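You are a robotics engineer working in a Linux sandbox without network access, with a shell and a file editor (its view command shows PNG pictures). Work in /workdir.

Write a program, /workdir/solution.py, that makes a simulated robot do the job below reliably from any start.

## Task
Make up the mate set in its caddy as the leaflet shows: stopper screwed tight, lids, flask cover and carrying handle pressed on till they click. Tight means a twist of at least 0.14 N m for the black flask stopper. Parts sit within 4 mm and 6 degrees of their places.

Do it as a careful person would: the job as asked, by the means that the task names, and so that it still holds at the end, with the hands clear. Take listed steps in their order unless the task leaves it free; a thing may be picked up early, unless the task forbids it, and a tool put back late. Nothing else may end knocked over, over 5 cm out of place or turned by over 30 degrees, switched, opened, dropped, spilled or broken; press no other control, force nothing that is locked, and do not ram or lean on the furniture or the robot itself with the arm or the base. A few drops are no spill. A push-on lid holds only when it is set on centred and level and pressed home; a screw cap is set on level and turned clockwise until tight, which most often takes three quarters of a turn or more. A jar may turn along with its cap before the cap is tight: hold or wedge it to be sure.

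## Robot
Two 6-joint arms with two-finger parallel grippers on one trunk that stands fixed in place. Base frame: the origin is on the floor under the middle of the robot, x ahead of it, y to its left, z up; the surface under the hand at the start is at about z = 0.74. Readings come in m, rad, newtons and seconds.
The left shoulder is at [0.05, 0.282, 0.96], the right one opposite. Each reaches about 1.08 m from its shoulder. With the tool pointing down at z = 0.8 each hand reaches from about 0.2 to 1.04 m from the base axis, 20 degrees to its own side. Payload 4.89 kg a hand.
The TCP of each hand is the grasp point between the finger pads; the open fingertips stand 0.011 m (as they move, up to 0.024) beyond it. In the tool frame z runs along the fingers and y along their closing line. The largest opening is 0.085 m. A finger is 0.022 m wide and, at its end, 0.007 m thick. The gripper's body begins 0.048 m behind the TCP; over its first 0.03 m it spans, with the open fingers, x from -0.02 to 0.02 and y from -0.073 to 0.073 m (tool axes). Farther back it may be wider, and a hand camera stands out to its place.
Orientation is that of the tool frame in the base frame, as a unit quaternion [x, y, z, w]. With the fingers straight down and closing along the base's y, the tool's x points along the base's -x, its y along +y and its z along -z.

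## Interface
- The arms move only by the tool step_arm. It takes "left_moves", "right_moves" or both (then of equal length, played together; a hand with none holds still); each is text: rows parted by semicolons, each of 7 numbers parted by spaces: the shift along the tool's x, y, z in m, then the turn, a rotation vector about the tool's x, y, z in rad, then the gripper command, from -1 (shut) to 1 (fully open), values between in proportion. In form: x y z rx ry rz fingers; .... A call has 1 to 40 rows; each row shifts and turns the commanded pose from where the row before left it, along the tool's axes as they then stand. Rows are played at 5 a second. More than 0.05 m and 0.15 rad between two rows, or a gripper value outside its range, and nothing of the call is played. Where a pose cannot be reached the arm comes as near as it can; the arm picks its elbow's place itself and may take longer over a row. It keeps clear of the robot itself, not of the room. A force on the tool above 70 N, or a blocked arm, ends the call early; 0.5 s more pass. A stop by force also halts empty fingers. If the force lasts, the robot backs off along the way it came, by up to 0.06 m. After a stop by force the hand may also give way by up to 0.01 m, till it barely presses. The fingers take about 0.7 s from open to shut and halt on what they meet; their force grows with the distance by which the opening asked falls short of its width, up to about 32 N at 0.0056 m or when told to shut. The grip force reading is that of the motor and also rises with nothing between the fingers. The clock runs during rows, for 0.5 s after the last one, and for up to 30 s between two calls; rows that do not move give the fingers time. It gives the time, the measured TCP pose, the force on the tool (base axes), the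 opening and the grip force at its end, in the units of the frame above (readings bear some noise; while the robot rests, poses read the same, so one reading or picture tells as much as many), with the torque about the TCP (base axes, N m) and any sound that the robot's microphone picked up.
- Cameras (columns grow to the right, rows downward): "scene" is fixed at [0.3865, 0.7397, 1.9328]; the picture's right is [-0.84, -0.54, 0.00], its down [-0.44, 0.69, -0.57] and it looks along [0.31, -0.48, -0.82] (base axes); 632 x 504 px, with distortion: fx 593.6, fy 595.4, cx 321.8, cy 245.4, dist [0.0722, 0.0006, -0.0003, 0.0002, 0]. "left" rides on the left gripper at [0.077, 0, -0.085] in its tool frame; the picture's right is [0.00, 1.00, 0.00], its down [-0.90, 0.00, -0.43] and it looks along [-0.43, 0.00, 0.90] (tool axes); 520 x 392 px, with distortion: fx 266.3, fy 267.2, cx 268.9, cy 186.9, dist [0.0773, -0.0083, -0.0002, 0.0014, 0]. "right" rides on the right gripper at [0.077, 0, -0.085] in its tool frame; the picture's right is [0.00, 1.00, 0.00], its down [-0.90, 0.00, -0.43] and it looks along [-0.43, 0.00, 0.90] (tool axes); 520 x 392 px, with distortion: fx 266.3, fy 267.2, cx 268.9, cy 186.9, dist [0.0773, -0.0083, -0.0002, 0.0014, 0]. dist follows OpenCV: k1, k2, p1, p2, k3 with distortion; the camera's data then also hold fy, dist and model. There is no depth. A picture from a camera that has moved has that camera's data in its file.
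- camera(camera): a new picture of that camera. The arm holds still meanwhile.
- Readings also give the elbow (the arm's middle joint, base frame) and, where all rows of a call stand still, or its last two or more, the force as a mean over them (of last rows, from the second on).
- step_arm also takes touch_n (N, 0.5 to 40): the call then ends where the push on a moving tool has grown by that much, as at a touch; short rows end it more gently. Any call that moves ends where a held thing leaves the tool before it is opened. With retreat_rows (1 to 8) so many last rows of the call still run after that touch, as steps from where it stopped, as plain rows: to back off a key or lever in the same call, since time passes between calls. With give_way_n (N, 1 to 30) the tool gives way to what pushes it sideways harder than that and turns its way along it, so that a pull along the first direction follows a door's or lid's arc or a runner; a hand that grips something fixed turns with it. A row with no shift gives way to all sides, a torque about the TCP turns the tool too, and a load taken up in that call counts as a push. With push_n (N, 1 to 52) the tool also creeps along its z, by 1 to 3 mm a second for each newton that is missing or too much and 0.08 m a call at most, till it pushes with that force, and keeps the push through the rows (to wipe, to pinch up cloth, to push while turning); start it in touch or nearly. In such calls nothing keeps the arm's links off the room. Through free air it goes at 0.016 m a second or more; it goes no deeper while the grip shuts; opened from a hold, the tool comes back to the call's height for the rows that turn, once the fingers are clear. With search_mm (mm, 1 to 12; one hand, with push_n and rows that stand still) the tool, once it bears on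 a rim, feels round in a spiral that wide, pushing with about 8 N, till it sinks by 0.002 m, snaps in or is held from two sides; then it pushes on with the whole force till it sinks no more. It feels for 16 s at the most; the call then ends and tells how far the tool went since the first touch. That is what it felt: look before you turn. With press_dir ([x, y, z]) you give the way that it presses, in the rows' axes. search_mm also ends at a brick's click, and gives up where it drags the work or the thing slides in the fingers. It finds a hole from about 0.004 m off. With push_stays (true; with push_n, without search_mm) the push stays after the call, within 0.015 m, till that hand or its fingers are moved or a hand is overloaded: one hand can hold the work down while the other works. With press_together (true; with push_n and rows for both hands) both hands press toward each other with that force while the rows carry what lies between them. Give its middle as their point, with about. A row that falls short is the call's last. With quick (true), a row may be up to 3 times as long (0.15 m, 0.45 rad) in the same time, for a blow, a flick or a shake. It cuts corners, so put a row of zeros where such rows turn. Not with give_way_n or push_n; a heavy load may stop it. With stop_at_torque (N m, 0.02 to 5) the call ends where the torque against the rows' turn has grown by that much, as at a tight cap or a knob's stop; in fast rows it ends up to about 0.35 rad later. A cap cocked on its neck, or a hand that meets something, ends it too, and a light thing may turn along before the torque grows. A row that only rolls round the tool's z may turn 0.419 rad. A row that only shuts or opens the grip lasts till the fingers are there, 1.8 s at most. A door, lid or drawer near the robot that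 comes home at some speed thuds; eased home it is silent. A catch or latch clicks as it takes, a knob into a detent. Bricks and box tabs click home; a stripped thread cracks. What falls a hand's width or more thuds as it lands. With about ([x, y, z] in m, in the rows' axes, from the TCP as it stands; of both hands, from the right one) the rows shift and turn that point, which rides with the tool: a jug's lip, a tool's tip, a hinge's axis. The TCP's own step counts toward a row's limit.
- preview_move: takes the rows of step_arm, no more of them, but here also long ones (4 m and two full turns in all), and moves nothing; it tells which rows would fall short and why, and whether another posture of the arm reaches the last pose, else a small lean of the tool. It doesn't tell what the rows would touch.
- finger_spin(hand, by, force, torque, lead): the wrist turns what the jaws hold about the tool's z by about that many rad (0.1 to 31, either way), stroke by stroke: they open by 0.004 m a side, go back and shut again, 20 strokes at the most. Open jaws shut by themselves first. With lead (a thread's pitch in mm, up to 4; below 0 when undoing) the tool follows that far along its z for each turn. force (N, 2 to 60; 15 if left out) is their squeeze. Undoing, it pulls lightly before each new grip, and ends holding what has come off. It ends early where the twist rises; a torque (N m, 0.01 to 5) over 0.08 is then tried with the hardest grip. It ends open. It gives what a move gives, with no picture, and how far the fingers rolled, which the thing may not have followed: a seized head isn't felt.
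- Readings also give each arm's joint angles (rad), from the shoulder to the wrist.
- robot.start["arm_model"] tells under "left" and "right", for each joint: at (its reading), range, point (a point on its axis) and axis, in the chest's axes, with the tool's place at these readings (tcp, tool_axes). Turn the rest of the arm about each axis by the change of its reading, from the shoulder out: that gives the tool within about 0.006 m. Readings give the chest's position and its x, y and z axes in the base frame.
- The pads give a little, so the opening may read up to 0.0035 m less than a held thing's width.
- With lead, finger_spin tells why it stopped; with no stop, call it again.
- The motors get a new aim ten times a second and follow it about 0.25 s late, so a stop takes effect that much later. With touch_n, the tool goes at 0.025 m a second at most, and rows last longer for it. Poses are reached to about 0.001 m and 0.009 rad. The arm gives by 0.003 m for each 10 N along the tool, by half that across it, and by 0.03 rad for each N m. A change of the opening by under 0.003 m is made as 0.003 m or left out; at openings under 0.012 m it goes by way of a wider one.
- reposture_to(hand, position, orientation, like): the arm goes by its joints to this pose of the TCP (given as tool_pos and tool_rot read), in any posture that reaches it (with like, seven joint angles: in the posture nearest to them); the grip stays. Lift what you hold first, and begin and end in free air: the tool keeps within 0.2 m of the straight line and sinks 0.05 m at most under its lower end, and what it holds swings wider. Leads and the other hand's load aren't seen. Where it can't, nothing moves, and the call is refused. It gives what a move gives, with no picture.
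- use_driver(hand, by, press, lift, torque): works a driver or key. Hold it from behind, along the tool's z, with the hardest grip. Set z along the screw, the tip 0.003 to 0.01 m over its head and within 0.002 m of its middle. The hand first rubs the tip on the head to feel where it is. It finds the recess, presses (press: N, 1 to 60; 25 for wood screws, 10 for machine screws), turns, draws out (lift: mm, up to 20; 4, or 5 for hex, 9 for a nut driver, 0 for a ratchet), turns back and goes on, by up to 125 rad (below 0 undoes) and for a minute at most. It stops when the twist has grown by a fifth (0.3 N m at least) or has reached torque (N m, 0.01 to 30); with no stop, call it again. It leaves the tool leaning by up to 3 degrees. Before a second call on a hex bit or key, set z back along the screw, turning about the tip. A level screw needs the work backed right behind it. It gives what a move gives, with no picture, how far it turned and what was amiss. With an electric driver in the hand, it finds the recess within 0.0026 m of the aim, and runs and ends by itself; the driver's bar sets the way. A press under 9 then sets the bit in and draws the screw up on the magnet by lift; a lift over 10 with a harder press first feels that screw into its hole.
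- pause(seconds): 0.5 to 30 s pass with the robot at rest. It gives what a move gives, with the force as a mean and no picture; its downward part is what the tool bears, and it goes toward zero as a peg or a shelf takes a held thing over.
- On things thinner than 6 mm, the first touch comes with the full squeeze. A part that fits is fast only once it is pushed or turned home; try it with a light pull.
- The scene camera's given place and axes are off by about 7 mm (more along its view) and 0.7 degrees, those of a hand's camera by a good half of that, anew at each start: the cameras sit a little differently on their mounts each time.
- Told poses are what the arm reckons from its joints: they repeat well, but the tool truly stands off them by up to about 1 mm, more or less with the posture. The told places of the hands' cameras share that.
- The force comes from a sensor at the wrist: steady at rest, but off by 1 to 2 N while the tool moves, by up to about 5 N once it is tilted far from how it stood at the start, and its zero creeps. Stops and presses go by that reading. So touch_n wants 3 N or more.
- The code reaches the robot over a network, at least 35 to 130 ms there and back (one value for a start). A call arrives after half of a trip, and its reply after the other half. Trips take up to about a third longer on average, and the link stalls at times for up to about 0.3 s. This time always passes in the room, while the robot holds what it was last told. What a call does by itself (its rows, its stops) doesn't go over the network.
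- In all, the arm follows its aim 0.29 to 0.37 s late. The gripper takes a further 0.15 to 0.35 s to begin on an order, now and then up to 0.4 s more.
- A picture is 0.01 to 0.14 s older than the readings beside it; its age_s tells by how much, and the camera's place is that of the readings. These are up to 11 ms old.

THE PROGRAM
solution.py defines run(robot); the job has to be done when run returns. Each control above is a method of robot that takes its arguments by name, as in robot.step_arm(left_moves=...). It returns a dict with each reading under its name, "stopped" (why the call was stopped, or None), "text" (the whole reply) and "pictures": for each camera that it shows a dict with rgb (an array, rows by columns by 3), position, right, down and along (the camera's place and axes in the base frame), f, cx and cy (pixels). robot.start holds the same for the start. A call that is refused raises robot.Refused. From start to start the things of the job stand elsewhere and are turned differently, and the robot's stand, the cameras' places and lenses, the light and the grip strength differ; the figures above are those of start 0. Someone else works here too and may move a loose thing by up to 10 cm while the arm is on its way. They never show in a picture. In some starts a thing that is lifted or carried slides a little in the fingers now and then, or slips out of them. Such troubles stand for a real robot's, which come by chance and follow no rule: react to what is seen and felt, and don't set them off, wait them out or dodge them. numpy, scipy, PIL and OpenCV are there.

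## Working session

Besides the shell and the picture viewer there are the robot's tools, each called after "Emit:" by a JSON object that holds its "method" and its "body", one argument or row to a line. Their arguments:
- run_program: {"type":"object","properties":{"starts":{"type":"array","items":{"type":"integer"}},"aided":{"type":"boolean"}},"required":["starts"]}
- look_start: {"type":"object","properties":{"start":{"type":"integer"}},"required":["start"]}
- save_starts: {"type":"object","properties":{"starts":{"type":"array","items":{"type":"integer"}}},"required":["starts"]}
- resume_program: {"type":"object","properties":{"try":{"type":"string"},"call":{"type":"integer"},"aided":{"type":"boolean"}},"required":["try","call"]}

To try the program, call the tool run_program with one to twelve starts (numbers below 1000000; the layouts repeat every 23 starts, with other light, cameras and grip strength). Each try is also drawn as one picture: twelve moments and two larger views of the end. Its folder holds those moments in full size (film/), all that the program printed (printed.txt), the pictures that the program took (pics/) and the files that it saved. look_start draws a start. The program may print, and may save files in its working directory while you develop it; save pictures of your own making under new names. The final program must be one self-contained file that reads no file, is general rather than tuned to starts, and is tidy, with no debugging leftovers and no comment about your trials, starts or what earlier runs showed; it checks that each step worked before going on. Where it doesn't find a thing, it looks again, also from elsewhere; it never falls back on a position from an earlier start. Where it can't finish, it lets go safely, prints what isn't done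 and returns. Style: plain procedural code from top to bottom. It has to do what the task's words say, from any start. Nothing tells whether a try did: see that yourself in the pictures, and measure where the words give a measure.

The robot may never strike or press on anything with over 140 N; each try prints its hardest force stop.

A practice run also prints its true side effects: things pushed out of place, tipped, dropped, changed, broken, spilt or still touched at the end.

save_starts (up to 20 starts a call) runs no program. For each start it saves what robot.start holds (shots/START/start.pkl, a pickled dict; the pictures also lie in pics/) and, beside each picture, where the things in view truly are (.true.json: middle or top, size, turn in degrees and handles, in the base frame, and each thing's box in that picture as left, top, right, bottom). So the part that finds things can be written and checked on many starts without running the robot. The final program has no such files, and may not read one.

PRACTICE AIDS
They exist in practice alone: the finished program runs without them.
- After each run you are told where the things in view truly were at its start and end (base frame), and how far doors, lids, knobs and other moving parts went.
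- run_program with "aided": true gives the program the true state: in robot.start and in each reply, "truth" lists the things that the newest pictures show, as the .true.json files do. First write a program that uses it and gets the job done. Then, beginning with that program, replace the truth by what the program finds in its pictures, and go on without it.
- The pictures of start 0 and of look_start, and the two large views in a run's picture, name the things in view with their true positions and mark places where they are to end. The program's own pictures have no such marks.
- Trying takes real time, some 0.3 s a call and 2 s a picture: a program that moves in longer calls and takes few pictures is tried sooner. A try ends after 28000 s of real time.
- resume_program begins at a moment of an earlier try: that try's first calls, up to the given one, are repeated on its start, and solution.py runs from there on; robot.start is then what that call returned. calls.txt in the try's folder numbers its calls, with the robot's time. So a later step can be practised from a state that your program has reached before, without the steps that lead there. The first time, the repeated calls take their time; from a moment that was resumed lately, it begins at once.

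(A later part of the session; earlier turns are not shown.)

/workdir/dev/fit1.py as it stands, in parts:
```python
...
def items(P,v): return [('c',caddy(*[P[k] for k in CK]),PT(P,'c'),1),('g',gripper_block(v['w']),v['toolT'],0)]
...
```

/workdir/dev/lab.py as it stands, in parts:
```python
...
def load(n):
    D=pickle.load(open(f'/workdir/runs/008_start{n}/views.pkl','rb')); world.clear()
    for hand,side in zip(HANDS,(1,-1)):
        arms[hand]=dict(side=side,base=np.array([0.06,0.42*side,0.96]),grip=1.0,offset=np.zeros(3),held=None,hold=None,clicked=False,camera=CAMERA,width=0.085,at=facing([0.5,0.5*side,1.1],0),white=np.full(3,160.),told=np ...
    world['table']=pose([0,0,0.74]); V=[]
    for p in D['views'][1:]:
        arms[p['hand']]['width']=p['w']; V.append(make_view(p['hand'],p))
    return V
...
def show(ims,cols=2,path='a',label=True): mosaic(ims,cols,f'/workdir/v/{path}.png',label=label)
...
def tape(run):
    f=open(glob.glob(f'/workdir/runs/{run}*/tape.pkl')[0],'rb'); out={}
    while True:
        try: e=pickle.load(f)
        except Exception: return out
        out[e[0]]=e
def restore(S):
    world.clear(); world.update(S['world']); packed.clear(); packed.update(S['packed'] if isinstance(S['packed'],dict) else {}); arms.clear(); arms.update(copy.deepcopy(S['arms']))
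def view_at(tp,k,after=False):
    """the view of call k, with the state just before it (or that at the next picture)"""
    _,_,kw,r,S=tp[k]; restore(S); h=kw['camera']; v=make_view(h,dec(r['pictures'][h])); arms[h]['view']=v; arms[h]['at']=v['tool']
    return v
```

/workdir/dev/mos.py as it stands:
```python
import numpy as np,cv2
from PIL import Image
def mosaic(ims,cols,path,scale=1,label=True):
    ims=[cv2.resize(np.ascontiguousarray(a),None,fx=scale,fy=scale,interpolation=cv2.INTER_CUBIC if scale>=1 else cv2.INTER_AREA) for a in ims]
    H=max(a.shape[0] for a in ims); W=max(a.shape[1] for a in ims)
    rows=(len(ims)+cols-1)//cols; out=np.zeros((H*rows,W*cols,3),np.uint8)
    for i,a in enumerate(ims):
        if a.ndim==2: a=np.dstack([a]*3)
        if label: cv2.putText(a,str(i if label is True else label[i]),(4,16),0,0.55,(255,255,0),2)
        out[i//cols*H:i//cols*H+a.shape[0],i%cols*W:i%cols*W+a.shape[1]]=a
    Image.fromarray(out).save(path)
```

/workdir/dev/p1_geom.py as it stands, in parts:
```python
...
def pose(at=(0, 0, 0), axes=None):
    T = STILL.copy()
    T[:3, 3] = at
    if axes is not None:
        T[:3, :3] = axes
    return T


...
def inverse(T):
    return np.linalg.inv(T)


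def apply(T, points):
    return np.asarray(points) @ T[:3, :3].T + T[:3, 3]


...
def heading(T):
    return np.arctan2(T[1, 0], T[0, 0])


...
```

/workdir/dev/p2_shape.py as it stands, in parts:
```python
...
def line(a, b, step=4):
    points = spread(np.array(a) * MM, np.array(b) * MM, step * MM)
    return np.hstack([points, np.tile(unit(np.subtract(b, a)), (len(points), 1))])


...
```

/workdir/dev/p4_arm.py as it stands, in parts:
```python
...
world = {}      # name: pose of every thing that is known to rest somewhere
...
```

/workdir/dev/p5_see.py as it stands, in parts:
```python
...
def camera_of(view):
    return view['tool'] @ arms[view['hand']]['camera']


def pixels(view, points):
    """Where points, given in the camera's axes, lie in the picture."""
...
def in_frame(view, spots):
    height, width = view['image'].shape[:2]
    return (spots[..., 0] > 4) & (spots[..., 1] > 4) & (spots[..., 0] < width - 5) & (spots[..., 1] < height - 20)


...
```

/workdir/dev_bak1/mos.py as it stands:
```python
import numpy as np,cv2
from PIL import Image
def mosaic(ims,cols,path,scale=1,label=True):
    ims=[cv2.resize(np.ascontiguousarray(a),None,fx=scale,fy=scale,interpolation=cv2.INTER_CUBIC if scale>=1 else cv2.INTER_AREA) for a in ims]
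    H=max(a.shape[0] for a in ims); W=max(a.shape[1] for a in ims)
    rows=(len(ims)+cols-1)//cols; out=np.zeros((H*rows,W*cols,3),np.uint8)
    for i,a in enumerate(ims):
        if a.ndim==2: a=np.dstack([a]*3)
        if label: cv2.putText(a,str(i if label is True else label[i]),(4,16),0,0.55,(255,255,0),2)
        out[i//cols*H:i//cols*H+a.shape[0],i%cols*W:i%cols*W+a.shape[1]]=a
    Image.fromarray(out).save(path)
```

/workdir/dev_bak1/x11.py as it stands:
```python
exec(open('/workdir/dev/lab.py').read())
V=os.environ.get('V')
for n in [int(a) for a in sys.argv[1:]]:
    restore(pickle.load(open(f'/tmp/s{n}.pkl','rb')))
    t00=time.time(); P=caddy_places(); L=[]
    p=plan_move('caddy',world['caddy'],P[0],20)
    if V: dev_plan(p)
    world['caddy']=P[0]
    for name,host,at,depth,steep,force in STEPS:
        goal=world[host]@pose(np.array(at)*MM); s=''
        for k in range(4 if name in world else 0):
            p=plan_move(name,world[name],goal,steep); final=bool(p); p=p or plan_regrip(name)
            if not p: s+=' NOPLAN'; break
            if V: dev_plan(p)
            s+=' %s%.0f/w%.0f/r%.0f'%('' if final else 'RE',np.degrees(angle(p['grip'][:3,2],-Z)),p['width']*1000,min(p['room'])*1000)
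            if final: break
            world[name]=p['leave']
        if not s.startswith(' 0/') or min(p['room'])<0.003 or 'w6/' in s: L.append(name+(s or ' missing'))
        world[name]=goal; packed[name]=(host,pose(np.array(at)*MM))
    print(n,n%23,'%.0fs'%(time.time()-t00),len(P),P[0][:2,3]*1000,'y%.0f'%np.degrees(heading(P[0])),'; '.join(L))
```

```bash
cd /workdir/dev; cat p9_job.py; cat devtail.py
```

```text
# ---------------------------------------------------------------- handling

PECKS = [(0, 0), (0, 1), (0, -1), (1.3, 0), (-1.3, 0), (1.4, 1.8), (-1.4, -1.8), (1.4, -1.8), (-1.4, 1.8), (0, 3), (0, -3)]


def let_go(robot, hand, opening):
    """Opens the fingers and draws them back."""
    arm = arms[hand]
    if arm['held']:
        world[arm['held']], arm['held'] = arm['at'] @ arm['hold'], None
    set_fingers(robot, hand, opening)
    glide(robot, hand, arm['at'] @ pose(-Z * STANDOFF), 0.02)


def close_on(robot, hand, name, tool, width, opening):
    """Comes to a grip (a tool pose in the thing's axes), looking on the way, and shuts the fingers there."""
    arm = arms[hand]
    set_fingers(robot, hand, opening)
    travel(robot, hand, world[name] @ tool @ pose(-Z * STANDOFF))
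    views = [look(robot, hand)]
    expect(name, views)
    glide(robot, hand, world[name] @ tool @ pose(-Z * (STANDOFF - 0.01)))
    if not glide(robot, hand, world[name] @ tool, touch_n=6) and confirm(name, views + [look(robot, hand)]):
        set_fingers(robot, hand, 0)
        log('width', arm['width'] * 1000, width * 1000)  # DEV
        if abs(arm['width'] - width) < 0.004:
            return
    let_go(robot, hand, opening)
    raise Trouble('the fingers did not get hold of the %s' % name)


def take(robot, plan):
    """Grips a thing as planned and lifts it."""
    hand, name = plan['hand'], plan['name']
    arm = arms[hand]
    dev_plan(plan)  # DEV
    park(robot, other(hand))
    close_on(robot, hand, name, plan['take'], plan['width'], plan['opening'])
    off = difference(world.pop(name) @ plan['take'], arm['at'])
    log('grip off', off * 1000)  # DEV
    arm.update(held=name, hold=inverse(plan['grip'] @ nudge(off * [1, 0, 1, 0, 1, 0])), span=plan['width'])
    glide(robot, hand, pose(Z * LIFT) @ arm['at'], 0.02)
    confirm_load(hand, look(robot, hand))


def stance_at(hand, goal):
    """The twin of the goal at which the held thing is best left, and the opening with which to leave it; or None."""
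    arm = arms[hand]
    _, room, tool, opening = best_stance(hand, arm['held'], goal, inverse(arm['hold']), arm['span'])
    return (tool @ arm['hold'], opening) if room > -0.001 else None


def above(hand, seat):
    """How high the held thing stands over its seat."""
    return (arms[hand]['at'] @ arms[hand]['hold'])[2, 3] - seat[2, 3]


def review_load(robot, hand):
    """Looks whether the held thing has moved in the fingers; a doubtful look changes nothing."""
    with contextlib.suppress(Trouble):
        confirm_load(hand, look(robot, hand))


def put_aside(robot, hand, goals=()):
    """Sets the held thing down on the table: at one of the goals, at another resting place, or else just as it hangs."""
    arm, name = arms[hand], arms[hand]['held']
    park(robot, other(hand))
    now = arm['at'] @ arm['hold']
    for goal in [*goals, *resting_poses(name, now), *free_poses(name, pose(axes=now[:3, :3]), now[:3, 3], 6)]:
        goal, opening = stance_at(hand, goal) or (None, None)
        if opening and route(hand, pose(Z * 0.03) @ goal @ inverse(arm['hold'])):
            break
    else:
        raise Trouble('there is no place to set the %s down' % name)
    travel(robot, hand, pose(Z * 0.03) @ goal @ inverse(arm['hold']))
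    review_load(robot, hand)
    glide(robot, hand, pose(Z * 0.025) @ goal @ inverse(arm['hold']))
    glide(robot, hand, pose(-Z * 0.008) @ goal @ inverse(arm['hold']), 0.003, touch_n=5)
    log('down', above(hand, goal) * 1000)  # DEV
    let_go(robot, hand, opening)
    world[name] = pose(-Z * headroom(name, goal).min()) @ goal
    if not confirm(name, [look(robot, hand)]):
        inspect(robot, name)


def vantage(hand, hover, seat, host):
    """A tool pose near hover from which the camera sees most of the host round the seat, past the load."""
    shifts = [compass(a) * out + Z * up for up in (0, 0.03, 0.07) for out in (0.035, 0.06) for a in circle(8)]
    tools = np.array([pose(shift) @ hover for shift in shifts if seat[0, 3] + shift[0] > 0.665])
    gaps, merits = clearance(hand, tools, arms[hand]['width'], load_of(hand)), []
    for T, gap in zip(tools, gaps):
        view = taken_from(arms[hand]['view'], T)
        points = edge_marks(view, MODELS[host], world[host], {**world, **view['loads']})[0]
        near = np.exp(-0.5 * (np.linalg.norm(points - seat[:3, 3], axis=1) / 0.06) ** 2)
        merits.append((near / np.linalg.norm(points - camera_of(view)[:3, 3], axis=1)).sum() * np.clip(gap / 0.012, -1, 1))
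    return tools[np.argmax(merits)]


def press(robot, hand, force, rows=5):
    down = (arms[hand]['at'][:3, :3].T @ -Z).tolist()
    play(robot, hand, [np.zeros(6)] * rows, push_n=force, press_dir=down)


def feel_in(robot, hand, seat):
    """Lowers the held part onto its seat and pecks round where it meets a rim; raises it again if it does not go in."""
    arm, name = arms[hand], arms[hand]['held']
    entry, caught = np.array(STEPS[name][2:4]) * MM
    height = entry + 0.003
    for x, y in PECKS:
        aim = seat @ pose([x * MM, y * MM, 0]) @ inverse(arm['hold'])
        glide(robot, hand, pose(Z * (height + 0.003)) @ aim)
        glide(robot, hand, pose(-Z * 0.005) @ aim, 0.003, touch_n=5)
        if above(hand, seat) > caught and x == y == 0:
            review_load(robot, hand)
        height = above(hand, seat)
        log('touch', (x, y), height * 1000, difference(seat, arm['at'] @ arm['hold']) * 1000)  # DEV
        if height < caught:
            return
    glide(robot, hand, pose(Z * (entry + 0.02 - height)) @ arm['at'], 0.02)
    raise Trouble('the %s does not go in' % name)


def insert(robot, hand):
    """Carries the held part over its seat, looks at both, feels it in, presses it home, lets go and looks again."""
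    arm, name = arms[hand], arms[hand]['held']
    host, at, entry, _, _, forces = STEPS[name]
    seat, opening = stance_at(hand, seat_of(name)) or (None, None)
    if seat is None:
        raise Trouble('the %s cannot be put in as it is held' % name)
    local = inverse(world[host]) @ seat
    park(robot, other(hand))
    travel(robot, hand, vantage(hand, pose(Z * (entry + 20) * MM) @ seat @ inverse(arm['hold']), seat, host))
    view = look(robot, hand)
    confirm_load(hand, view)
    if host != 'caddy':
        confirm('caddy', [view])
    expect(host, [view])
    seat = world[host] @ local
    travel(robot, hand, pose(Z * (entry + 20) * MM) @ seat @ inverse(arm['hold']))
    glide(robot, hand, pose(Z * (entry + 12) * MM) @ seat @ inverse(arm['hold']))
    confirm_load(hand, look(robot, hand))
    dev_truth_host(host)  # DEV
    arm['clicked'] = False
    feel_in(robot, hand, seat)
    for force in forces:
        if not arm['clicked']:
            press(robot, hand, force)
            log('pressed', force, above(hand, seat) * 1000)  # DEV
    home = arm['clicked'] if name in CLICKING else name in SNUG and abs(above(hand, seat)) < 0.0022
    let_go(robot, hand, opening)
    world[name], packed[name] = seat, (host, pose(np.array(at) * MM))
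    check_seated(name, look(robot, hand))
    if home:
        done.add(name)


def press_from_above(robot, name):
    """Presses a part with the tips of the shut fingers; tells whether it clicked, and how high over its seat it stands."""
    top = facing(Z * (MODELS[name]['hull'][:, 2].max() + 0.012 + fingertip(0)), 0)
    stances = {hand: best_stance(hand, name, levelled(name, world[name]), top, 0) for hand in HANDS}
    hand = max(HANDS, key=lambda hand: stances[hand][0])
    arm, (_, room, tool, _) = arms[hand], stances[hand]
    if room < 0.002:
        raise Trouble('there is no way to press on the %s' % name)
    park(robot, other(hand))
    set_fingers(robot, hand, 0)
    travel(robot, hand, pose(Z * 0.03) @ tool)
    arm['clicked'] = False
    glide(robot, hand, pose(-Z * 0.02) @ tool, 0.005, touch_n=5)
    press(robot, hand, 32, 10)
    height = arm['at'][2, 3] - tool[2, 3] + 0.012
    log('pressed from above', height * 1000)  # DEV
    glide(robot, hand, pose(Z * STANDOFF) @ arm['at'], 0.02)
    set_fingers(robot, hand, WIDEST)
    check_seated(name, look(robot, hand))
    return arm['clicked'], height


def turn_stopper(robot, hand, top, span):
    """Turns the stopper in strokes of that span from the pose top, till it is snug, and then on in small steps."""
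    arm, snug = arms[hand], False
    for _ in range(int(20 / span) + 3):
        set_fingers(robot, hand, 0)
        if abs(arm['width'] - 0.04) > 0.004:
            raise Trouble('the fingers did not get hold of the stopper')
        if snug:
            for _ in range(12):
                play(robot, hand, [np.r_[0, 0, 0, 0, 0, 0.07]] + [np.zeros(6)] * 2)
                log('twist', arm['twist'] * 100)  # DEV
                if arm['twist'] > 2.5 * TIGHT:
                    break
            if arm['twist'] > 1.5 * TIGHT:
                return
        rolls = [] if snug else [np.r_[0, 0, 0, 0, 0, span / 30]] * 30
        snug = bool(rolls and play(robot, hand, rolls, push_n=5, stop_at_torque=TIGHT)['stopped']) or arm['twist'] > TIGHT
        set_fingers(robot, hand, 0.056)
        play(robot, hand, steps_along(sweep(hand, arm['at'], top, 0.047)))
    raise Trouble('the stopper does not get tight')


def screw_tight(robot):
    """One hand holds the flask while the other screws the stopper in."""
    helper, tool, stroke = plan_screwing()
    worker, flask = other(helper), world['flask']
    log('screw', helper, tool[:3, 3] * 1000, tool[:3, 2] * 100, len(stroke))  # DEV
    park(robot, worker)
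    close_on(robot, helper, 'flask', inverse(flask) @ tool, 0.0552, 0.075)
    world['flask'] = flask
    try:
        set_fingers(robot, worker, 0.056)
        travel(robot, worker, stroke[0] @ pose(-Z * STANDOFF))
        view = look(robot, worker)
        expect('flask', [view])
        check_seated('stopper', view)
        dev_truth_host('flask')  # DEV
        top = pose((world['flask'] - flask)[:3, 3] * [1, 1, 0]) @ stroke[0]
        glide(robot, worker, top @ pose(-Z * 0.03))
        if glide(robot, worker, top, touch_n=6):
            raise Trouble('the fingers met something at the stopper')
        turn_stopper(robot, worker, top, (len(stroke) - 1) * np.pi / 12)
        packed['stopper'] = ('flask', pose(Z * 0.129))
        world['stopper'] = world['flask'] @ packed['stopper'][1]
    finally:
        let_go(robot, worker, 0.056)
        look(robot, worker)  # DEV
        dev_twist()  # DEV
        park(robot, worker)
        let_go(robot, helper, 0.075)


# ---------------------------------------------------------------- the job

TIGHT = 0.14
CLICKING = ('red lid', 'green lid', 'cover', 'handle')
SNUG = (*DIVIDERS, *POURERS)
STEPS = {   # part: what it goes on and where; heights over that at which it enters and is surely in (mm); steepest grip; pushes
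    'divider 1': ('caddy', (-68, 0, 8), 38, 30, 30, [14]),
    'divider 2': ('caddy', (0, 0, 8), 38, 30, 30, [14]),
    'divider 3': ('caddy', (68, 0, 8), 38, 30, 30, [14]),
    'green tin': ('caddy', (-34, 0, 8), 66, 6, 60, [6]),
    'red tin': ('caddy', (34, 0, 8), 66, 6, 60, [6]),
    'mate': ('caddy', (102, 0, 8), 66, 6, 60, [6]),
    'flask': ('caddy', (-102, 0, 8), 66, 6, 60, [6]),
    'stopper': ('flask', (0, 0, 134.5), 8, 3, 30, []),
    'pourer 1': ('green tin', (0, 0, 69), 7, 4, 20, [18]),
    'pourer 2': ('red tin', (0, 0, 69), 7, 4, 20, [18]),
    'red lid': ('red tin', (0, 0, 64.5), 31, 6, 20, [12, 18, 24]),
    'green lid': ('green tin', (0, 0, 64.5), 31, 6, 20, [12, 18, 24]),
    'cover': ('flask', (0, 0, 126), 31, 6, 20, [12, 18, 24]),
    'straw': ('caddy', (-68, -50, 6), 50, 40, 40, [5]),
    'brush': ('caddy', (68, -50, 6), 50, 40, 40, [5]),
    'handle': ('caddy', (0, 0, 18), 28, 20, 20, [12, 18, 24])}


def holder(name):
    return next((hand for hand in HANDS if arms[hand]['held'] == name), None)


def seat_of(name):
    return world[STEPS[name][0]] @ pose(np.array(STEPS[name][1]) * MM)


def seated(name):
    """Whether a part rests at its seat, as far as can be seen."""
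    if name not in world:
        return False
    shift = apply(world[name], MODELS[name]['centre']) - apply(seat_of(name), MODELS[name]['centre'])
    return np.hypot(*shift[:2]) < 0.005 and abs(shift[2]) < 0.008 and angle(world[name][:3, 2], Z) < 0.2


def check_seated(name, view):
    confirm('caddy', [view])
    if not confirm(name, [view]) or not seated(name):
        del packed[name]
        raise Trouble('the %s does not sit in its place' % name)


def undone():
    return [name for name in ('caddy', *STEPS) if name not in done]


def fetch(robot, name, mishaps):
    """Takes a part so that it can be put in; first changes its attitude or clears a neighbour away if need be."""
    for _ in range(6):
        world[name] = levelled(name, world[name])
        if name not in RACKS and (mishaps or name == 'stopper') or angle(world[name][:3, 2], Z) > (0.1 if name in RACKS else 0.001):
            inspect(robot, name)
        plan = plan_fetch(name) or plan_clearing(name)
        if not plan:
            break
        take(robot, plan)
        if 'direct' in plan:
            return
        put_aside(robot, plan['hand'], [plan['goal']])
    raise Trouble('there is no way to grip the %s' % name)


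def place_caddy(robot, mishaps):
    """Sets the caddy where both hands can work on it."""
    if not holder('caddy'):
        fetch(robot, 'caddy', mishaps)
    put_aside(robot, holder('caddy'))


def pack(robot, name, mishaps):
    """Puts one part in its place and makes it fast. One that will not go home is set on anew."""
    if holder(name) and (mishaps % 2 == 0 or not stance_at(holder(name), seat_of(name))):
        put_aside(robot, holder(name))
    if not seated(name) or name in packed and name != 'stopper' and mishaps in (2, 4):
        packed.pop(name, None)
        if not holder(name):
            fetch(robot, name, mishaps)
        insert(robot, holder(name))
    packed.setdefault(name, (STEPS[name][0], pose(np.array(STEPS[name][1]) * MM)))
    if name == 'stopper':
        screw_tight(robot)
    elif name in CLICKING + SNUG and name not in done:
        clicked, height = press_from_above(robot, name)
        if not clicked and (name in CLICKING or height > 0.003):
            raise Trouble('the %s does not go home' % name)
    dev_truth(name)  # DEV


def recover(robot, number):
    """After a mishap: feels whether the loads are still there, and looks at the whole table again."""
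    for hand in HANDS:
        name, arms[hand]['held'] = arms[hand]['held'], None
        if name:
            set_fingers(robot, hand, 0)
            arms[hand]['held'] = name if arms[hand]['width'] > 0.003 else None
        glide(robot, hand, raised(hand, arms[hand]['at'], min(arms[hand]['at'][2, 3] + 0.05, 1.1)), 0.02)
    look_again(robot, number)


def work(robot):
    """Takes the steps in their order. After a mishap it looks round and tries again; at the end it looks round once more."""
    mishaps, shaken, checked = collections.Counter(), False, False
    while True:
        name = (undone() + ['set'])[0]
        if name == 'set' and checked:
            return
        try:
            if shaken or name == 'set':
                recover(robot, mishaps[name] // 2 + (name in missing() and mishaps[name] == 0))
                shaken, checked = False, name == 'set'
                continue
            dev_checkpoint(name)  # DEV
            for hand in HANDS:
                if arms[hand]['held'] not in (None, name):
                    put_aside(robot, hand)
            if name in missing():
                raise Trouble('the %s is not to be seen' % name)
            if name == 'caddy':
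                place_caddy(robot, mishaps[name])
            else:
                pack(robot, name, mishaps[name])
            done.add(name)
        except (Trouble, robot.Refused) as trouble:
            log('TROUBLE', trouble)  # DEV
            mishaps[name], shaken = mishaps[name] + 1, True
            if mishaps[name] > 6:
                raise Trouble(trouble)


def run(robot):
    for hand, side in zip(HANDS, BOTH):
        arms[hand] = dict(side=side, base=np.array(robot.start['chest position']) + [0.06, 0.42 * side, 0], grip=1.0,
                          offset=np.zeros(3), held=None, hold=None, clicked=False, camera=CAMERA, white=np.full(3, 160.0))
    note_readings(robot.start, HANDS)
    learn_room(robot)
    finish(robot)


def finish(robot):
    try:
        work(robot)
    except Trouble as trouble:
        print('Stopped: %s.' % trouble)
    for hand in HANDS:
        with contextlib.suppress(Trouble, robot.Refused):
            if arms[hand]['held']:
                put_aside(robot, hand)
            park(robot, hand)
    print('Not done: %s.' % ', '.join(undone()) if undone() else 'The set is made up.')


# ================================================================ DEV
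import pickle, sys, time, traceback, copy, os
np.set_printoptions(precision=1, suppress=True, linewidth=200)
DEV = dict(calls=0, file=None, t=0, pics=0, robot=None, truth=None)


def log(*a):
    text = ' '.join('%.1f' % v if isinstance(v, float) else str(v) for v in a)
    if DEV['file']:
        DEV['file'].write(text + '\n'); DEV['file'].flush()
    else:
        print(text)


def dev_state():
    return dict(world=dict(world), packed=dict(packed), arms={h: {k: v for k, v in a.items() if k != 'view'} for h, a in arms.items()},
                extra={k: copy.deepcopy(globals()[k]) for k in globals().get('DEV_EXTRA', ())}, calls=DEV['calls'])


def dev_checkpoint(label):
    log('==== %s call %d t %.0f' % (label, DEV['calls'], DEV['t']))
    if DEV['file']:
        pickle.dump(dev_state(), open('state_%d.pkl' % DEV['calls'], 'wb'))


def dev_verdict(what, name, A, B, v, axes=STILL):
    c = MODELS[name]['centre']
    d = axes[:3, :3].T @ (apply(B, c) - apply(A, c)) * 1000
    r = np.degrees(axes[:3, :3].T @ Rotation.from_matrix(B[:3, :3] @ A[:3, :3].T).as_rotvec())
    log('  %s %s' % (what, name), d, r, 'n%d e%.0f w%.0f c%.0f' % (v['count'], v['edges'] * 100, v['weakest'] * 100, v['colour'] * 100))


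def dev_plan(p):
    t, l = world[p['name']] @ p['take'], p['leave'] @ p['grip']
    log('plan', p['name'], p['hand'], 'pitch %.0f lean %.0f/%.0f roll %.0f/%.0f open %.0f/%.0f room %.1f/%.1f' % (
        np.degrees(angle(p['grip'][:3, 2], -Z)), np.degrees(angle(t[:3, 2], -Z)), np.degrees(angle(l[:3, 2], -Z)),
        np.degrees(joints(p['hand'], t)[5]), np.degrees(joints(p['hand'], l)[5]), p['opening'] * 1000, p['parting'] * 1000,
        p['room'][0] * 1000, p['room'][1] * 1000), 'to', p['leave'][:3, 3] * 1000)


def dev_report(views):
    for hand in HANDS:
        log('mount', hand, difference(CAMERA, arms[hand]['camera']) * 1000)
    for name in FIXTURES + LOOSE:
        if name not in world:
            log(name, 'MISSING'); continue
        T = world[name]; c = apply(T, MODELS[name]['centre']); v = judge(best_views(views, c, 4), name, T)
        log(' ', name, c * 1000, 'y%.0f T%.0f' % (np.degrees(heading(T)), np.degrees(angle(T[:3, 2], Z))),
            'n%d e%.0f w%.0f c%.0f' % (v['count'], v['edges'] * 100, v['weakest'] * 100, v['colour'] * 100))


def dev_truth(name):
    T = world[name]; c = apply(T, MODELS[name]['centre']); C = world['caddy']
    things = DEV['truth']['things'] if isinstance(DEV['truth'], dict) else DEV['truth']
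    if not things:
        return
    mine = [t for t in things if SHORTS.get(t['name']) == name.rstrip(' 123')]
    if not mine:
        return
    t = min(mine, key=lambda t: np.linalg.norm(t['centre'] - c))
    k = [t for t in things if t['name'] == 'mate caddy']
    if k:
        C = flat(*k[0]['centre'][:2], 0.74, np.radians(k[0]['yaw'])) @ pose([0, 0.0105, 0])
    log('  TRUTH', t['name'], apply(inverse(C), t['centre']) * 1000, 'T', t['tilt'], 'ftz', t.get('foot_top_z'), 'est-true', (c - t['centre']) * 1000)


DEV_EXTRA = ('done',)
SHORTS = {'mate caddy':'caddy','caddy divider':'divider','slim blue flask':'flask','small wooden mate':'mate','steel mate straw':'straw','straw brush':'brush','green yerba tin':'green tin','red sugar tin':'red tin','white pourer':'pourer','black flask stopper':'stopper','steel flask cover':'cover','green tin lid':'green lid','red tin lid':'red lid'}


def dev_true(name, T):
    c = apply(T, MODELS[name]['centre'])
    things = DEV['truth']['things'] if isinstance(DEV['truth'], dict) else DEV['truth']
    mine = [t for t in things or () if SHORTS.get(t['name']) == name.rstrip(' 123')]
    if mine:
        t = min(mine, key=lambda t: np.linalg.norm(t['centre'] - c))
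        return 'est-true %s T%.0f/%d' % ((c - t['centre']) * 1000, np.degrees(angle(T[:3, 2], Z)), t['tilt'])
    return ''


def dev_held(hand, T):
    text = dev_true(arms[hand]['held'], T)
    if text: log('     held', text)


def dev_rest(name):
    log('     rest', name, apply(world[name], MODELS[name]['centre']) * 1000, dev_true(name, world[name]))


def dev_truth_host(name):
    text = dev_true(name, world[name])
    if text: log('     host', name, text)


def dev_twist():
    things = DEV['truth']['things'] if isinstance(DEV['truth'], dict) else DEV['truth']
    log('   truth', [(t['name'][-7:], t['yaw'], t.get('foot_top_z')) for t in things or () if ('flask' in t['name'] and 'cover' not in t['name'])])


class Spy:
    def __init__(self, robot):
        self.robot, self.start, self.Refused = robot, robot.start, robot.Refused
        self.tape = open('tape.pkl', 'wb')
        self.save('start', {}, robot.start)

    def save(self, name, kw, reply):
        r = dict(reply)
        r['pictures'] = {c: dict(p, rgb=cv2.imencode('.png', p['rgb'])[1]) for c, p in (reply.get('pictures') or {}).items()} if name in ('camera', 'start') else {}
        pickle.dump((DEV['calls'], name, kw, r, dev_state() if name == 'camera' else None), self.tape); self.tape.flush()

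    def __getattr__(self, name):
        def call(**kw):
            DEV['calls'] += 1
            try:
                reply = getattr(self.robot, name)(**kw)
            except self.robot.Refused as e:
                log('#%d REFUSED' % DEV['calls'], name, str(e)); raise
            self.save(name, kw, reply)
            DEV['t'] = reply.get('t', DEV['t'])
            if name == 'camera':
                log('#%d pic %s' % (DEV['calls'], kw['camera']))
                DEV['truth'] = reply.get('truth')
                return reply
            hand = kw.get('hand') or ('left' if 'left_moves' in kw else 'right')
            opts = {k: v for k, v in kw.items() if not k.endswith('_moves') and k not in ('press_dir', 'hand')}
            extra = [l for l in reply['text'].split('\n') if l and not l.startswith(('left_', 'right_', 't:', 'chest', 'truth')) and 'joints allow' not in l]
            extra = [l.split('; the commanded')[0].replace('the force on the tool changed by as much as was asked', 'touch').replace('stopped in row', 'stop').replace(' (left hand)', '').replace(' (right hand)', '') for l in extra]
            if opts or extra or reply['stopped']:
                log('#%d t%.0f %s %s' % (DEV['calls'], DEV['t'], name[:4], hand[0]), opts, 'F', np.array(reply[hand + '_force']),
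                    'M', np.array(reply[hand + '_moment']) * 100, 'w%.1f' % (reply[hand + '_gripper_width'] * 1000), ' | '.join(extra)[:400])
            return reply
        return call


real_run = run


def run(robot):
    DEV['file'] = open('log.txt', 'w')
    t0 = time.process_time()
    try:
        if RESUME:
            S = pickle.load(open(RESUME, 'rb'))
            world.update(S['world']); packed.update(S['packed']); arms.update(S['arms']); DEV['calls'] = S['calls']
            for k, v in S['extra'].items():
                globals()[k].clear(); (globals()[k].update if isinstance(v, (dict, set)) else globals()[k].extend)(v)
            for a in arms.values():
                a.setdefault('clicked', False)
            spy = Spy(robot)
            if 'left_tool_pos' in robot.start:
                note_readings(robot.start, HANDS)
            for h in HANDS:
                look(spy, h)
            ENTRY(spy)
        else:
            real_run(Spy(robot))
    except Exception:
        log(traceback.format_exc()); print(traceback.format_exc()[-500:])
    log('END t %.0f cpu %.0f' % (DEV['t'], time.process_time() - t0))
    print('t %.0f cpu %.0f packed %d troubles %d' % (DEV['t'], time.process_time() - t0, len(packed), open('log.txt').read().count('TROUBLE')))
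```

```bash
cd /workdir/dev; export OMP_NUM_THREADS=1 OPENBLAS_NUM_THREADS=1; cat x28.py; python x28.py 019 2>&1 | cut -c1-260 | head -50; cat allplan.sh x11.py
```

```text
# blocked-arm events: distances of the arm's axis to things
exec(open('/workdir/dev/lab.py').read())
for run in sys.argv[1:]:
  for d in sorted(glob.glob(f'/workdir/runs/{run}*')):
    try: tp=tape(d.split('/')[-1])
    except Exception: continue
    S=None
    for k,(n,what,kw,r,st) in tp.items():
        S=st or S
        if 'leant' in str(r.get('text')) or 'blocked' in str(r.get('stopped')):
            restore(S); h='left' if 'left_moves' in kw else 'right'
            q=np.array(r[h+'_joint angles'])[[0,1,3,4,5,6]]; C,P=skeleton(h,q[None]); C=C[0]
            out=[]
            for nm,(a,b) in dict(fore=(2,3),w1=(3,5),w2=(5,6)).items():
                seg=C[a]+np.linspace(0,1,41)[:,None]*(C[b]-C[a])
                g={t:distance(MODELS[t],apply(inverse(T),seg)) for t,T in world.items()}
                t=min(g,key=lambda t:g[t].min()); out.append('%s %s %.0f @%.2f'%(nm,t,g[t].min()*1000,g[t].argmin()/40))
            print(d[-11:],k,h,q*100,'end',C[3]*1000,'elbow',C[2]*1000,'told',np.array(r[h+'_elbow'])*1000,'|',' | '.join(out),'|',[l for l in r['text'].split('\n') if 'leant' in l][:1])
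019_start23 235 left [ 43.5 110.7 157.3 407.4 148.5  -1.7] end [563.2 186.3 798.9] elbow [ 404.9  259.9 1149.9] told [ 401.9  254.1 1149.8] | fore table 69 @1.00 | w1 table 69 @0.00 | w2 table 103 @0.00 | ['the left forearm leant on something, up to 75 N']
019_start23 270 left [ 43.1 110.7 158.  408.8 147.8  -1. ] end [561.9 189.4 797.7] elbow [ 405.5  261.3 1149.9] told [ 402.1  255.2 1149.9] | fore table 69 @1.00 | w1 table 69 @0.00 | w2 table 103 @0.00 | ['the left forearm leant on something, up to 78 N']
019_start23 307 left [ 43.1 110.7 157.4 407.7 148.   -1.9] end [563.8 188.5 798.8] elbow [ 405.5  261.3 1149.9] told [ 402.   254.8 1150. ] | fore table 69 @1.00 | w1 table 69 @0.00 | w2 table 102 @0.00 | ['the left forearm leant on something, up to 81 N']
019_start23 344 left [ 43.3 110.7 157.6 408.1 148.2  -1.9] end [562.7 187.8 798.4] elbow [ 405.2  260.6 1149.9] told [ 402.1  254.  1150.1] | fore table 69 @1.00 | w1 table 69 @0.00 | w2 table 103 @0.00 | ['the left forearm leant on something, up to 77 N']
019_start23 379 left [ 43.1 110.7 157.8 408.4 147.1  -0.9] end [562.6 189.1 798.1] elbow [ 405.5  261.3 1149.9] told [ 402.   255.2 1151.1] | fore table 69 @1.00 | w1 table 69 @0.00 | w2 table 103 @0.00 | ['the left forearm leant on something, up to 77 N']
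019_start23 414 left [ 43.3 110.7 157.4 407.9 148.2  -1. ] end [563.4 187.5 798.8] elbow [ 405.2  260.6 1149.9] told [ 402.1  254.  1149.9] | fore table 69 @1.00 | w1 table 69 @0.00 | w2 table 103 @0.00 | ['the left forearm leant on something, up to 76 N']
019_start23 451 left [ 43.3 110.7 158.  408.8 148.5  -1.6] end [561.5 188.4 797.7] elbow [ 405.2  260.6 1149.9] told [ 402.1  254.2 1150. ] | fore table 69 @1.00 | w1 table 69 @0.00 | w2 table 104 @0.00 | ['the left forearm leant on something, up to 75 N']
019_start71 152 right [ -36.1   97.7   36.8    6.6   77.5 -126.7] end [ 747.  -679.4 1285.7] elbow [ 389.5 -544.4 1197.9] told [ 391.9 -538.  1198. ] | fore beyond 391 @0.42 | w1 handle 411 @1.00 | w2 handle 327 @1.00 | ['the right forearm leant on something, 
019_start71 187 right [ -36.1   97.2   37.9    7.2   77.3 -126.4] end [ 746.3 -679.1 1285.1] elbow [ 388.4 -544.  1199.7] told [ 391.  -537.1 1199.9] | fore beyond 392 @0.42 | w1 handle 410 @1.00 | w2 handle 326 @1.00 | ['the right forearm leant on something, 
019_start71 224 right [ -37.4  101.6   28.6    6.1   81.9 -123. ] end [ 748.1 -690.1 1288.1] elbow [ 396.3 -552.  1184. ] told [ 399.  -545.  1184.1] | fore beyond 383 @0.38 | w1 handle 418 @1.00 | w2 beyond 338 @1.00 | ['the right forearm leant on something, 
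019_start71 225 left [-48.3 -14.8 181.3 166.2 157.1 -48.3] end [ 350.1  572.1 1343.6] elbow [   4.5  390.9 1380.5] told [   8.  385. 1380.] | fore mate 649 @1.00 | w1 mate 595 @1.00 | w2 mate 563 @1.00 | ['the right forearm leant on something, up to 6 N']
019_start71 226 right [ -37.4  101.6   28.6    5.9   81.9 -123. ] end [ 748.1 -690.1 1288.1] elbow [ 396.3 -552.  1184. ] told [ 399.  -545.  1184.1] | fore beyond 383 @0.38 | w1 handle 418 @1.00 | w2 beyond 338 @1.00 | ['the right forearm leant on something, 
019_start71 227 right [-48.5 -14.8 182.  167.2 157.3 -48.3] end [ 349.6 -572.6 1340.8] elbow [   4.6 -390.8 1380.5] told [   7.  -384.  1379.9] | fore handle 550 @1.00 | w1 handle 482 @1.00 | w2 handle 448 @1.00 | ['the right forearm leant on something, up to 
019_start75 159 right [-11.  128.5  44.3 197.  136.3 273. ] end [ 849.9 -507.4 1018.5] elbow [ 465.1 -464.9 1079.9] told [ 465.9 -458.1 1079.9] | fore handle 68 @1.00 | w1 handle 56 @0.30 | w2 handle 106 @0.00 | ['the right forearm leant on something, up to 16
019_start75 161 right [-10.8 128.8  44.5 197.2 136.8 273.1] end [ 850.1 -505.8 1015.4] elbow [ 465.5 -464.1 1078.7] told [ 466.  -457.  1078.8] | fore handle 64 @1.00 | w1 handle 53 @0.30 | w2 handle 105 @0.00 | ['the right forearm leant on something, up to 23
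019_start79 159 right [-10.6  79.4 160.  332.5  58.8 257.3] end [ 626.5 -480.5  970.5] elbow [ 361.5 -452.3 1257.9] told [ 361.8 -445.1 1258. ] | fore handle 61 @1.00 | w1 handle 59 @0.12 | w2 handle 127 @0.30 | ['the right forearm leant on something, up to 57
019_start79 160 left [-48.3 -14.8 181.7 166.7 157.3 -48.3] end [ 350.1  571.9 1341.9] elbow [   4.6  390.7 1380.4] told [   8.   385.1 1380.2] | fore table 652 @1.00 | w1 stopper 631 @1.00 | w2 table 610 @1.00 | ['the right forearm leant on something, up to 10
019_start79 161 right [-10.6  79.4 160.  332.5  59.  257.3] end [ 626.5 -480.5  970.5] elbow [ 361.5 -452.3 1257.9] told [ 361.8 -445.1 1258. ] | fore handle 61 @1.00 | w1 handle 59 @0.12 | w2 handle 127 @0.30 | ['the right forearm leant on something, up to 9 
019_start79 162 right [-10.6  71.2 159.  323.1  59.  257.4] end [ 626.4 -480.5 1020. ] elbow [ 336.2 -449.6 1281.7] told [ 337.  -441.9 1281.9] | fore handle 92 @1.00 | w1 handle 89 @0.15 | w2 handle 143 @0.00 | ['the right forearm leant on something, up to 9 
019_start79 177 right [-10.5  82.  160.2 333.7  59.3 256.2] end [ 626.1 -479.8  955.1] elbow [ 369.1 -452.8 1249.9] told [ 370. -446. 1250.] | fore handle 56 @1.00 | w1 handle 55 @0.10 | w2 handle 124 @0.47 | ['the right forearm leant on something, up to 66 N'
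019_start79 200 right [-10.8 108.4 153.9 354.5  58.6 256.7] end [ 626.7 -481.6  818.4] elbow [ 433.5 -460.7 1158.8] told [ 434.  -452.9 1159.1] | fore handle 55 @1.00 | w1 handle 53 @0.10 | w2 table 58 @0.00 | ['the right forearm leant on something, up to 81 N
019_start89 213 right [ 11.5 111.7  76.4 258.3 164.1   9.1] end [ 810.3 -333.2 1026.7] elbow [ 439.5 -376.1 1146.3] told [ 438.2 -368.9 1147. ] | fore handle 61 @1.00 | w1 handle 58 @0.15 | w2 handle 120 @0.00 | ['the right forearm leant on something, up to 24
019_start89 214 left [-48.3 -15.2 181.9 166.7 156.9 -48.3] end [ 348.6  571.4 1342.4] elbow [   3.   390.2 1380.1] told [   6.1  384.  1379.9] | fore table 653 @1.00 | w1 mate 617 @1.00 | w2 mate 579 @1.00 | ['the right forearm leant on something, up to 10 N']
019_start89 215 right [ 11.5 107.   72.6 249.6 164.1   9.1] end [ 809.9 -333.3 1076.5] elbow [ 430.3 -377.1 1164.1] told [ 430.1 -370.  1164.1] | fore handle 110 @1.00 | w1 handle 107 @0.20 | w2 handle 147 @0.00 | ['the right forearm leant on something, up to 
export OMP_NUM_THREADS=1 OPENBLAS_NUM_THREADS=1; cd /workdir/dev
(python x11.py 23 70 71 49 27 51 75 30 54 55 79 > /tmp/o1 2>&1 & python x11.py 80 35 13 60 84 16 63 18 88 89 44 45 > /tmp/o2 2>&1; wait); cat /tmp/o1 /tmp/o2
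exec(open('/workdir/dev/lab.py').read())
V=os.environ.get('V')
def state_of(a):
    if '_' in a:
        d=glob.glob(f'/workdir/runs/{a}/')[0]; f=min(glob.glob(d+'state_*.pkl'),key=lambda f:int(f.split('_')[-1][:-4])); return pickle.load(open(f,'rb'))
    return pickle.load(open(f'/tmp/s{a}.pkl','rb'))
def route1(h,T):
    if not route(h,T): raise Trouble()
for a in sys.argv[1:]:
    restore(state_of(a)); done.clear()
    for h in HANDS: arms[h]['at']=facing([0.5,0.5*arms[h]['side'],1.1],0)
    t00=time.time(); P=caddy_places(world['caddy']); L=[]; S=[]
    def inspect(*a): pass
    def take(robot,p):
        if V: dev_plan(p)
        h=p['hand']; a=arms[h]; home=a['at']; nm=p['name']; t=world[nm]@p['take']; l=p['leave']@p['grip']; a['width']=p['opening']; stage='in'
        try:
            route1(h,t@pose(-Z*STANDOFF)); stage='carry'; W=world.pop(nm)
            try:
                a.update(held=nm,hold=inverse(p['grip']),width=p['width'],at=pose(Z*LIFT)@t)
                route1(h,pose(Z*((STEPS[nm][2]+20)*MM if 'direct' in p else 0.03))@l); stage='out'
                world[nm]=p['leave']; a.update(held=None,width=p['parting'],at=l@pose(-Z*STANDOFF)); route1(h,home)
            finally: world[nm]=W
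        except Trouble: S.append('NOROUTE-'+stage)
        a.update(held=None,at=home,width=0.085)
        S.append('%s%s%.0f/w%.0f/r%.0f'%(p['hand'][0],'' if p['name']==name else '['+p['name']+']',np.degrees(angle(p['grip'][:3,2],-Z)),p['width']*1000,min(p['room'])*1000)+('' if 'direct' in p else '>T%.0f'%np.degrees(angle(p['goal'][:3,2],Z)))); DEV['p']=p
    def put_aside(robot,h,g): T=DEV['p']['leave']; nm=DEV['p']['name']; world[nm]=pose(-Z*headroom(nm,T).min())@T
    name='caddy'
    p=plan_aside('caddy')
    if not p: L.append('caddy NOPLAN')
    world['caddy']=p['goal'] if p else P[0]; C=world['caddy']
    for name in STEPS:
        S.clear()
        if name not in world: S.append('missing')
        else:
            try: fetch(None,name,0)
            except Trouble: S.append('NOPLAN')
        s=' '.join(S)
        if len(S)>1 or 'NO' in s or np.degrees(angle(DEV['p']['grip'][:3,2],-Z))>16 or min(DEV['p']['room'])<0.002 or 'w6/' in s: L.append(name+' '+s)
        world[name]=seat_of(name); packed[name]=(STEPS[name][0],pose(np.array(STEPS[name][1])*MM))
        if name=='stopper':
            try:
                h,T,st=plan_screwing(); L.append('screw %s z%.0f az%.0f n%d'%(h[0],T[2,3]*1000,np.degrees(np.arctan2(T[1,2],T[0,2])),len(st)))
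            except Trouble: L.append('screw NOPLAN')
    print(a,'%.0fs'%(time.time()-t00),len(P),C[:2,3]*1000,'y%.0f'%np.degrees(heading(C)),'; '.join(L),flush=True)
```

```bash
cd /workdir; ls runs/019_start23 runs/019_start23/film; cat dev/x29.py; cat dev/lab.py; cat dev/x27.py
```

```text
runs/019_start23:
calls.txt
film
film.png
log.txt
pics
printed.txt
solution.py
state_106.pkl
state_134.pkl
state_155.pkl
state_184.pkl
state_204.pkl
state_264.pkl
state_28.pkl
state_301.pkl
state_338.pkl
state_373.pkl
state_408.pkl
state_445.pkl
state_45.pkl
state_66.pkl
state_86.pkl
tape.pkl

runs/019_start23/film:
00_0s.png
01_36s.png
02_103s.png
03_134s.png
04_195s.png
05_242s.png
06_344s.png
07_431s.png
08_600s.png
09_746s.png
10_975s.png
11_1058s.png
exec(open('/workdir/dev/lab.py').read())
L=dict(zip(range(23),[23,70,71,49,27,51,75,30,54,55,79,80,35,13,60,84,16,63,18,88,89,44,45]))
def scene(n):
    c=json.load(open(f'/workdir/shots/{n}/pics/000_scene.json')); im=cv2.imread(f'/workdir/shots/{n}/pics/000_scene.png')[:,:,::-1].copy()
    view=dict(focus=np.array([c['f'],c.get('fy',c['f'])]),middle=np.array([c['cx'],c['cy']]),bend=c['dist'])
    C=pose(c['position'],np.column_stack([c['right'],c['down'],c['along']]))
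    W=pickle.load(open(f'/tmp/s{L[n]}.pkl','rb'))['world']; a,b=W['left board'],W['right board']
    d=(a-b)[:3,3]; R=flat(*((a+b)[:2,3]/2),0.74,np.arctan2(d[1],d[0])-np.pi/2-0.016)
    return im,view,C,R,a,b
if __name__=='__main__':
    O=[]
    for n in range(23):
        im,view,C,R,a,b=scene(n)
        print(n,R[:2,3]*1000,'%.1f'%np.degrees(heading(R)),apply(inverse(R),[a[:3,3],b[:3,3]])[:,:2].ravel()*1000,np.degrees([heading(a),heading(b)]),'cam',C[:3,3]*1000)
        ys,xs=np.meshgrid(np.arange(1.0,-1.1,-0.003),np.arange(0.75,-0.35,-0.003))
        u=pixels(view,apply(inverse(C)@R,np.stack([xs,ys,0*xs],-1))).astype(np.float32)
        o=cv2.remap(im,u,None,cv2.INTER_LINEAR).astype(float); o[o.sum(2)==0]=np.nan; O.append(o)
    m=np.nan_to_num(np.nanmedian(O,0)).astype(np.uint8); m=cv2.resize(m,None,fx=2,fy=2)
    for y in np.arange(-1,1.01,0.1): cv2.line(m,(int((1-y)/0.0015),0),(int((1-y)/0.0015),15),(0,0,255),1); cv2.putText(m,'%.1f'%y,(int((1-y)/0.0015)-12,28),0,0.4,(0,0,255))
    for x in np.arange(-0.3,0.71,0.1): cv2.line(m,(0,int((0.75-x)/0.0015)),(15,int((0.75-x)/0.0015)),(0,0,255),1); cv2.putText(m,'%.1f'%x,(18,int((0.75-x)/0.0015)+4),0,0.4,(0,0,255))
    cv2.imwrite('/workdir/v/a.png',m[:,:,::-1])
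    show([scene(n)[0] for n in (7,13,14,4,18,10)],3,'b',False)
# dev helpers: load the sources and saved surveys
import pickle,sys,time,glob,json
sys.path.insert(0,'/workdir/dev'); sys.path.insert(0,'/workdir')
for f in sorted(glob.glob('/workdir/dev/p[0-9]_*.py')): exec(compile(open(f).read(),f,'exec'))
exec(open('/workdir/dev/devtail.py').read())
from mos import mosaic
import os
def truth(i):
    d={}
    for c in ['scene','left','right']:
        for t in json.load(open(f'/workdir/shots/{i%23}/pics/000_{c}.true.json'))['things']: d[(t['name'],tuple(t['centre']))]=t
    return list(d.values())
SHORT={'mate caddy':'caddy','caddy divider':'divider','slim blue flask':'flask','small wooden mate':'mate','steel mate straw':'straw','straw brush':'brush','green yerba tin':'green tin','red sugar tin':'red tin','white pourer':'pourer','black flask stopper':'stopper','steel flask cover':'cover','green tin lid':'green lid','red tin lid':'red lid'}
SURV=[23,24,25,27,29,30,33,34,35,43,44,45]
def load(n):
    D=pickle.load(open(f'/workdir/runs/008_start{n}/views.pkl','rb')); world.clear()
    for hand,side in zip(HANDS,(1,-1)):
        arms[hand]=dict(side=side,base=np.array([0.06,0.42*side,0.96]),grip=1.0,offset=np.zeros(3),held=None,hold=None,clicked=False,camera=CAMERA,width=0.085,at=facing([0.5,0.5*side,1.1],0),white=np.full(3,160.),told=np.eye(4))
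    world['table']=pose([0,0,0.74]); V=[]
    for p in D['views'][1:]:
        arms[p['hand']]['width']=p['w']; V.append(make_view(p['hand'],p))
    return V
def overlay(v,things=None,scale=2,crop=None,pads=True):
    im=cv2.resize(np.clip(v['image'],0,255).astype(np.uint8),None,fx=scale,fy=scale,interpolation=cv2.INTER_CUBIC)
    al={**world,**v['loads'],**(things or {})}; S=[]
    for name,T in (things or al).items():
        if 'kind' in MODELS[name]: S.append(edge_marks(v,MODELS[name],T,al)[1])
    if pads: S.append(edge_marks(v,pads_model(v['width']),v['tool'],None)[1])
    S=np.vstack(S)
    for u in S: cv2.circle(im,tuple(np.round(((u+0.5)*scale-0.5)*16).astype(int)),11,(0,255,255),-1,cv2.LINE_AA,4)
    if crop=='auto' and len(S):
        a=np.maximum(S.min(0)-12,0)*scale; b=(S.max(0)+12)*scale; im=im[int(a[1]):int(b[1]),int(a[0]):int(b[0])]
    elif crop and crop!='auto': im=im[int(crop[1]*scale):int(crop[3]*scale),int(crop[0]*scale):int(crop[2]*scale)]
    return im
def show(ims,cols=2,path='a',label=True): mosaic(ims,cols,f'/workdir/v/{path}.png',label=label)
np.set_printoptions(precision=1,suppress=True,linewidth=170)

def dec(p): return dict(p,rgb=cv2.imdecode(p['rgb'],1))
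def tape(run):
    f=open(glob.glob(f'/workdir/runs/{run}*/tape.pkl')[0],'rb'); out={}
    while True:
        try: e=pickle.load(f)
        except Exception: return out
        out[e[0]]=e
def restore(S):
    world.clear(); world.update(S['world']); packed.clear(); packed.update(S['packed'] if isinstance(S['packed'],dict) else {}); arms.clear(); arms.update(copy.deepcopy(S['arms']))
def view_at(tp,k,after=False):
    """the view of call k, with the state just before it (or that at the next picture)"""
    _,_,kw,r,S=tp[k]; restore(S); h=kw['camera']; v=make_view(h,dec(r['pictures'][h])); arms[h]['view']=v; arms[h]['at']=v['tool']
    return v
# top view of saved surveys: x27.py n n n
exec(open('/workdir/dev/lab.py').read())
RGB=dict(table=(200,200,200),pine=(215,185,130),brown=(120,70,30),blue=(40,70,160),green=(30,130,50),red=(200,30,30),yellow=(230,200,0),white=(255,255,255),black=(0,0,0),steel=(130,130,150),dark=(50,40,30))
def top(extra=()):
    im=np.full((520,760,3),170,np.uint8)
    def px(p): return (int(400-p[1]*600),int((1.25-p[0])*600))
    pts=[]
    for n,T in world.items():
        m=MODELS[n]
        if n=='table': continue
        P=apply(T,m['skin']); pts+=[(p[2],px(p),RGB[COLOURS[c]] if n!='beyond' else (150,150,190)) for p,c in zip(P,m['colours'])]
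        pts+=[(p[2]+0.001,px(p),(60,60,60),0) for p in apply(T,m['edges'][:,:3])]
    for z,u,c,*r in sorted(pts,key=lambda a:a[0]): cv2.circle(im,u,r[0] if r else 3,c,-1)
    for h in HANDS:
        for R in (0.92,1.0,1.08): cv2.circle(im,px(arms[h]['base']),int(R*600),(90,90,90),1)
    for h,T,w in extra:
        m,r=arm_balls(h,T[None],w,None)
        for p,s in zip(m[0],r): cv2.circle(im,px(p),int(s*600),(0,200,255),1)
    return im
if __name__=='__main__':
    ims=[]
    for n in sys.argv[1:]:
        restore(pickle.load(open(f'/tmp/s{n}.pkl','rb'))); im=top(); cv2.putText(im,n,(10,500),0,0.8,(0,0,0),2); ims.append(im)
    show(ims,2,label=False)
```

```bash
cd /workdir/dev; export OMP_NUM_THREADS=1 OPENBLAS_NUM_THREADS=1; cat > x30.py <<'E'
# ortho top views from the hand cameras' survey pictures, in the room frame
exec(open('/workdir/dev/lab.py').read())
ims=[]
for run in sys.argv[1:]:
    tp=tape(run); d=glob.glob(f'/workdir/runs/{run}*/')[0]; f=min(glob.glob(d+'state_*.pkl'),key=lambda f:int(f.split('_')[-1][:-4])); S=pickle.load(open(f,'rb'))
    V=[view_at(tp,k) for k,e in tp.items() if e[1]=='camera' and k<S['calls']]; restore(S)
    a,b=world['left board'],world['right board']; R=pose((a+b)[:3,3]/2*[1,1,0]+Z*0.74); print(run,R[:3,3]*1000,np.degrees([heading(a),heading(b)]))
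    ys,xs=np.meshgrid(np.arange(0.8,-1.0,-0.002),np.arange(0.1,-0.4,-0.002)); O=[]
    for v in V:
        P=apply(inverse(camera_of(v))@R,np.stack([xs,ys,0*xs],-1)); u=pixels(v,P).astype(np.float32)
        o=cv2.remap(v['image'],u,None,cv2.INTER_LINEAR).astype(float); o[~in_frame(v,u)|(P[...,2]<0.05)]=np.nan; O.append(o)
    m=np.clip(np.nan_to_num(np.nanmedian(O,0)),0,255).astype(np.uint8)
    for x in np.arange(-0.35,0.1,0.05): cv2.line(m,(0,int((0.1-x)/0.002)),(15,int((0.1-x)/0.002)),(0,0,255),1); cv2.putText(m,'%.2f'%x,(18,int((0.1-x)/0.002)+4),0,0.4,(0,0,255))
    ims.append(m)
show(ims,1,label=False)
E
python x30.py 019_start23 019_start71 019_start79 019_start30 2>&1 | grep -v -i warn
```

```text
  m=np.clip(np.nan_to_num(np.nanmedian(O,0)),0,255).astype(np.uint8)
019_start23 [825.   42.8 740. ] [-0.1 -0.1]
019_start71 [808.7  92.2 740. ] [-0.   1.4]
019_start79 [826.4 -57.9 740. ] [ 0.1 -1.1]
019_start30 [873.5  92.5 740. ] [-3.4 -0.1]
```

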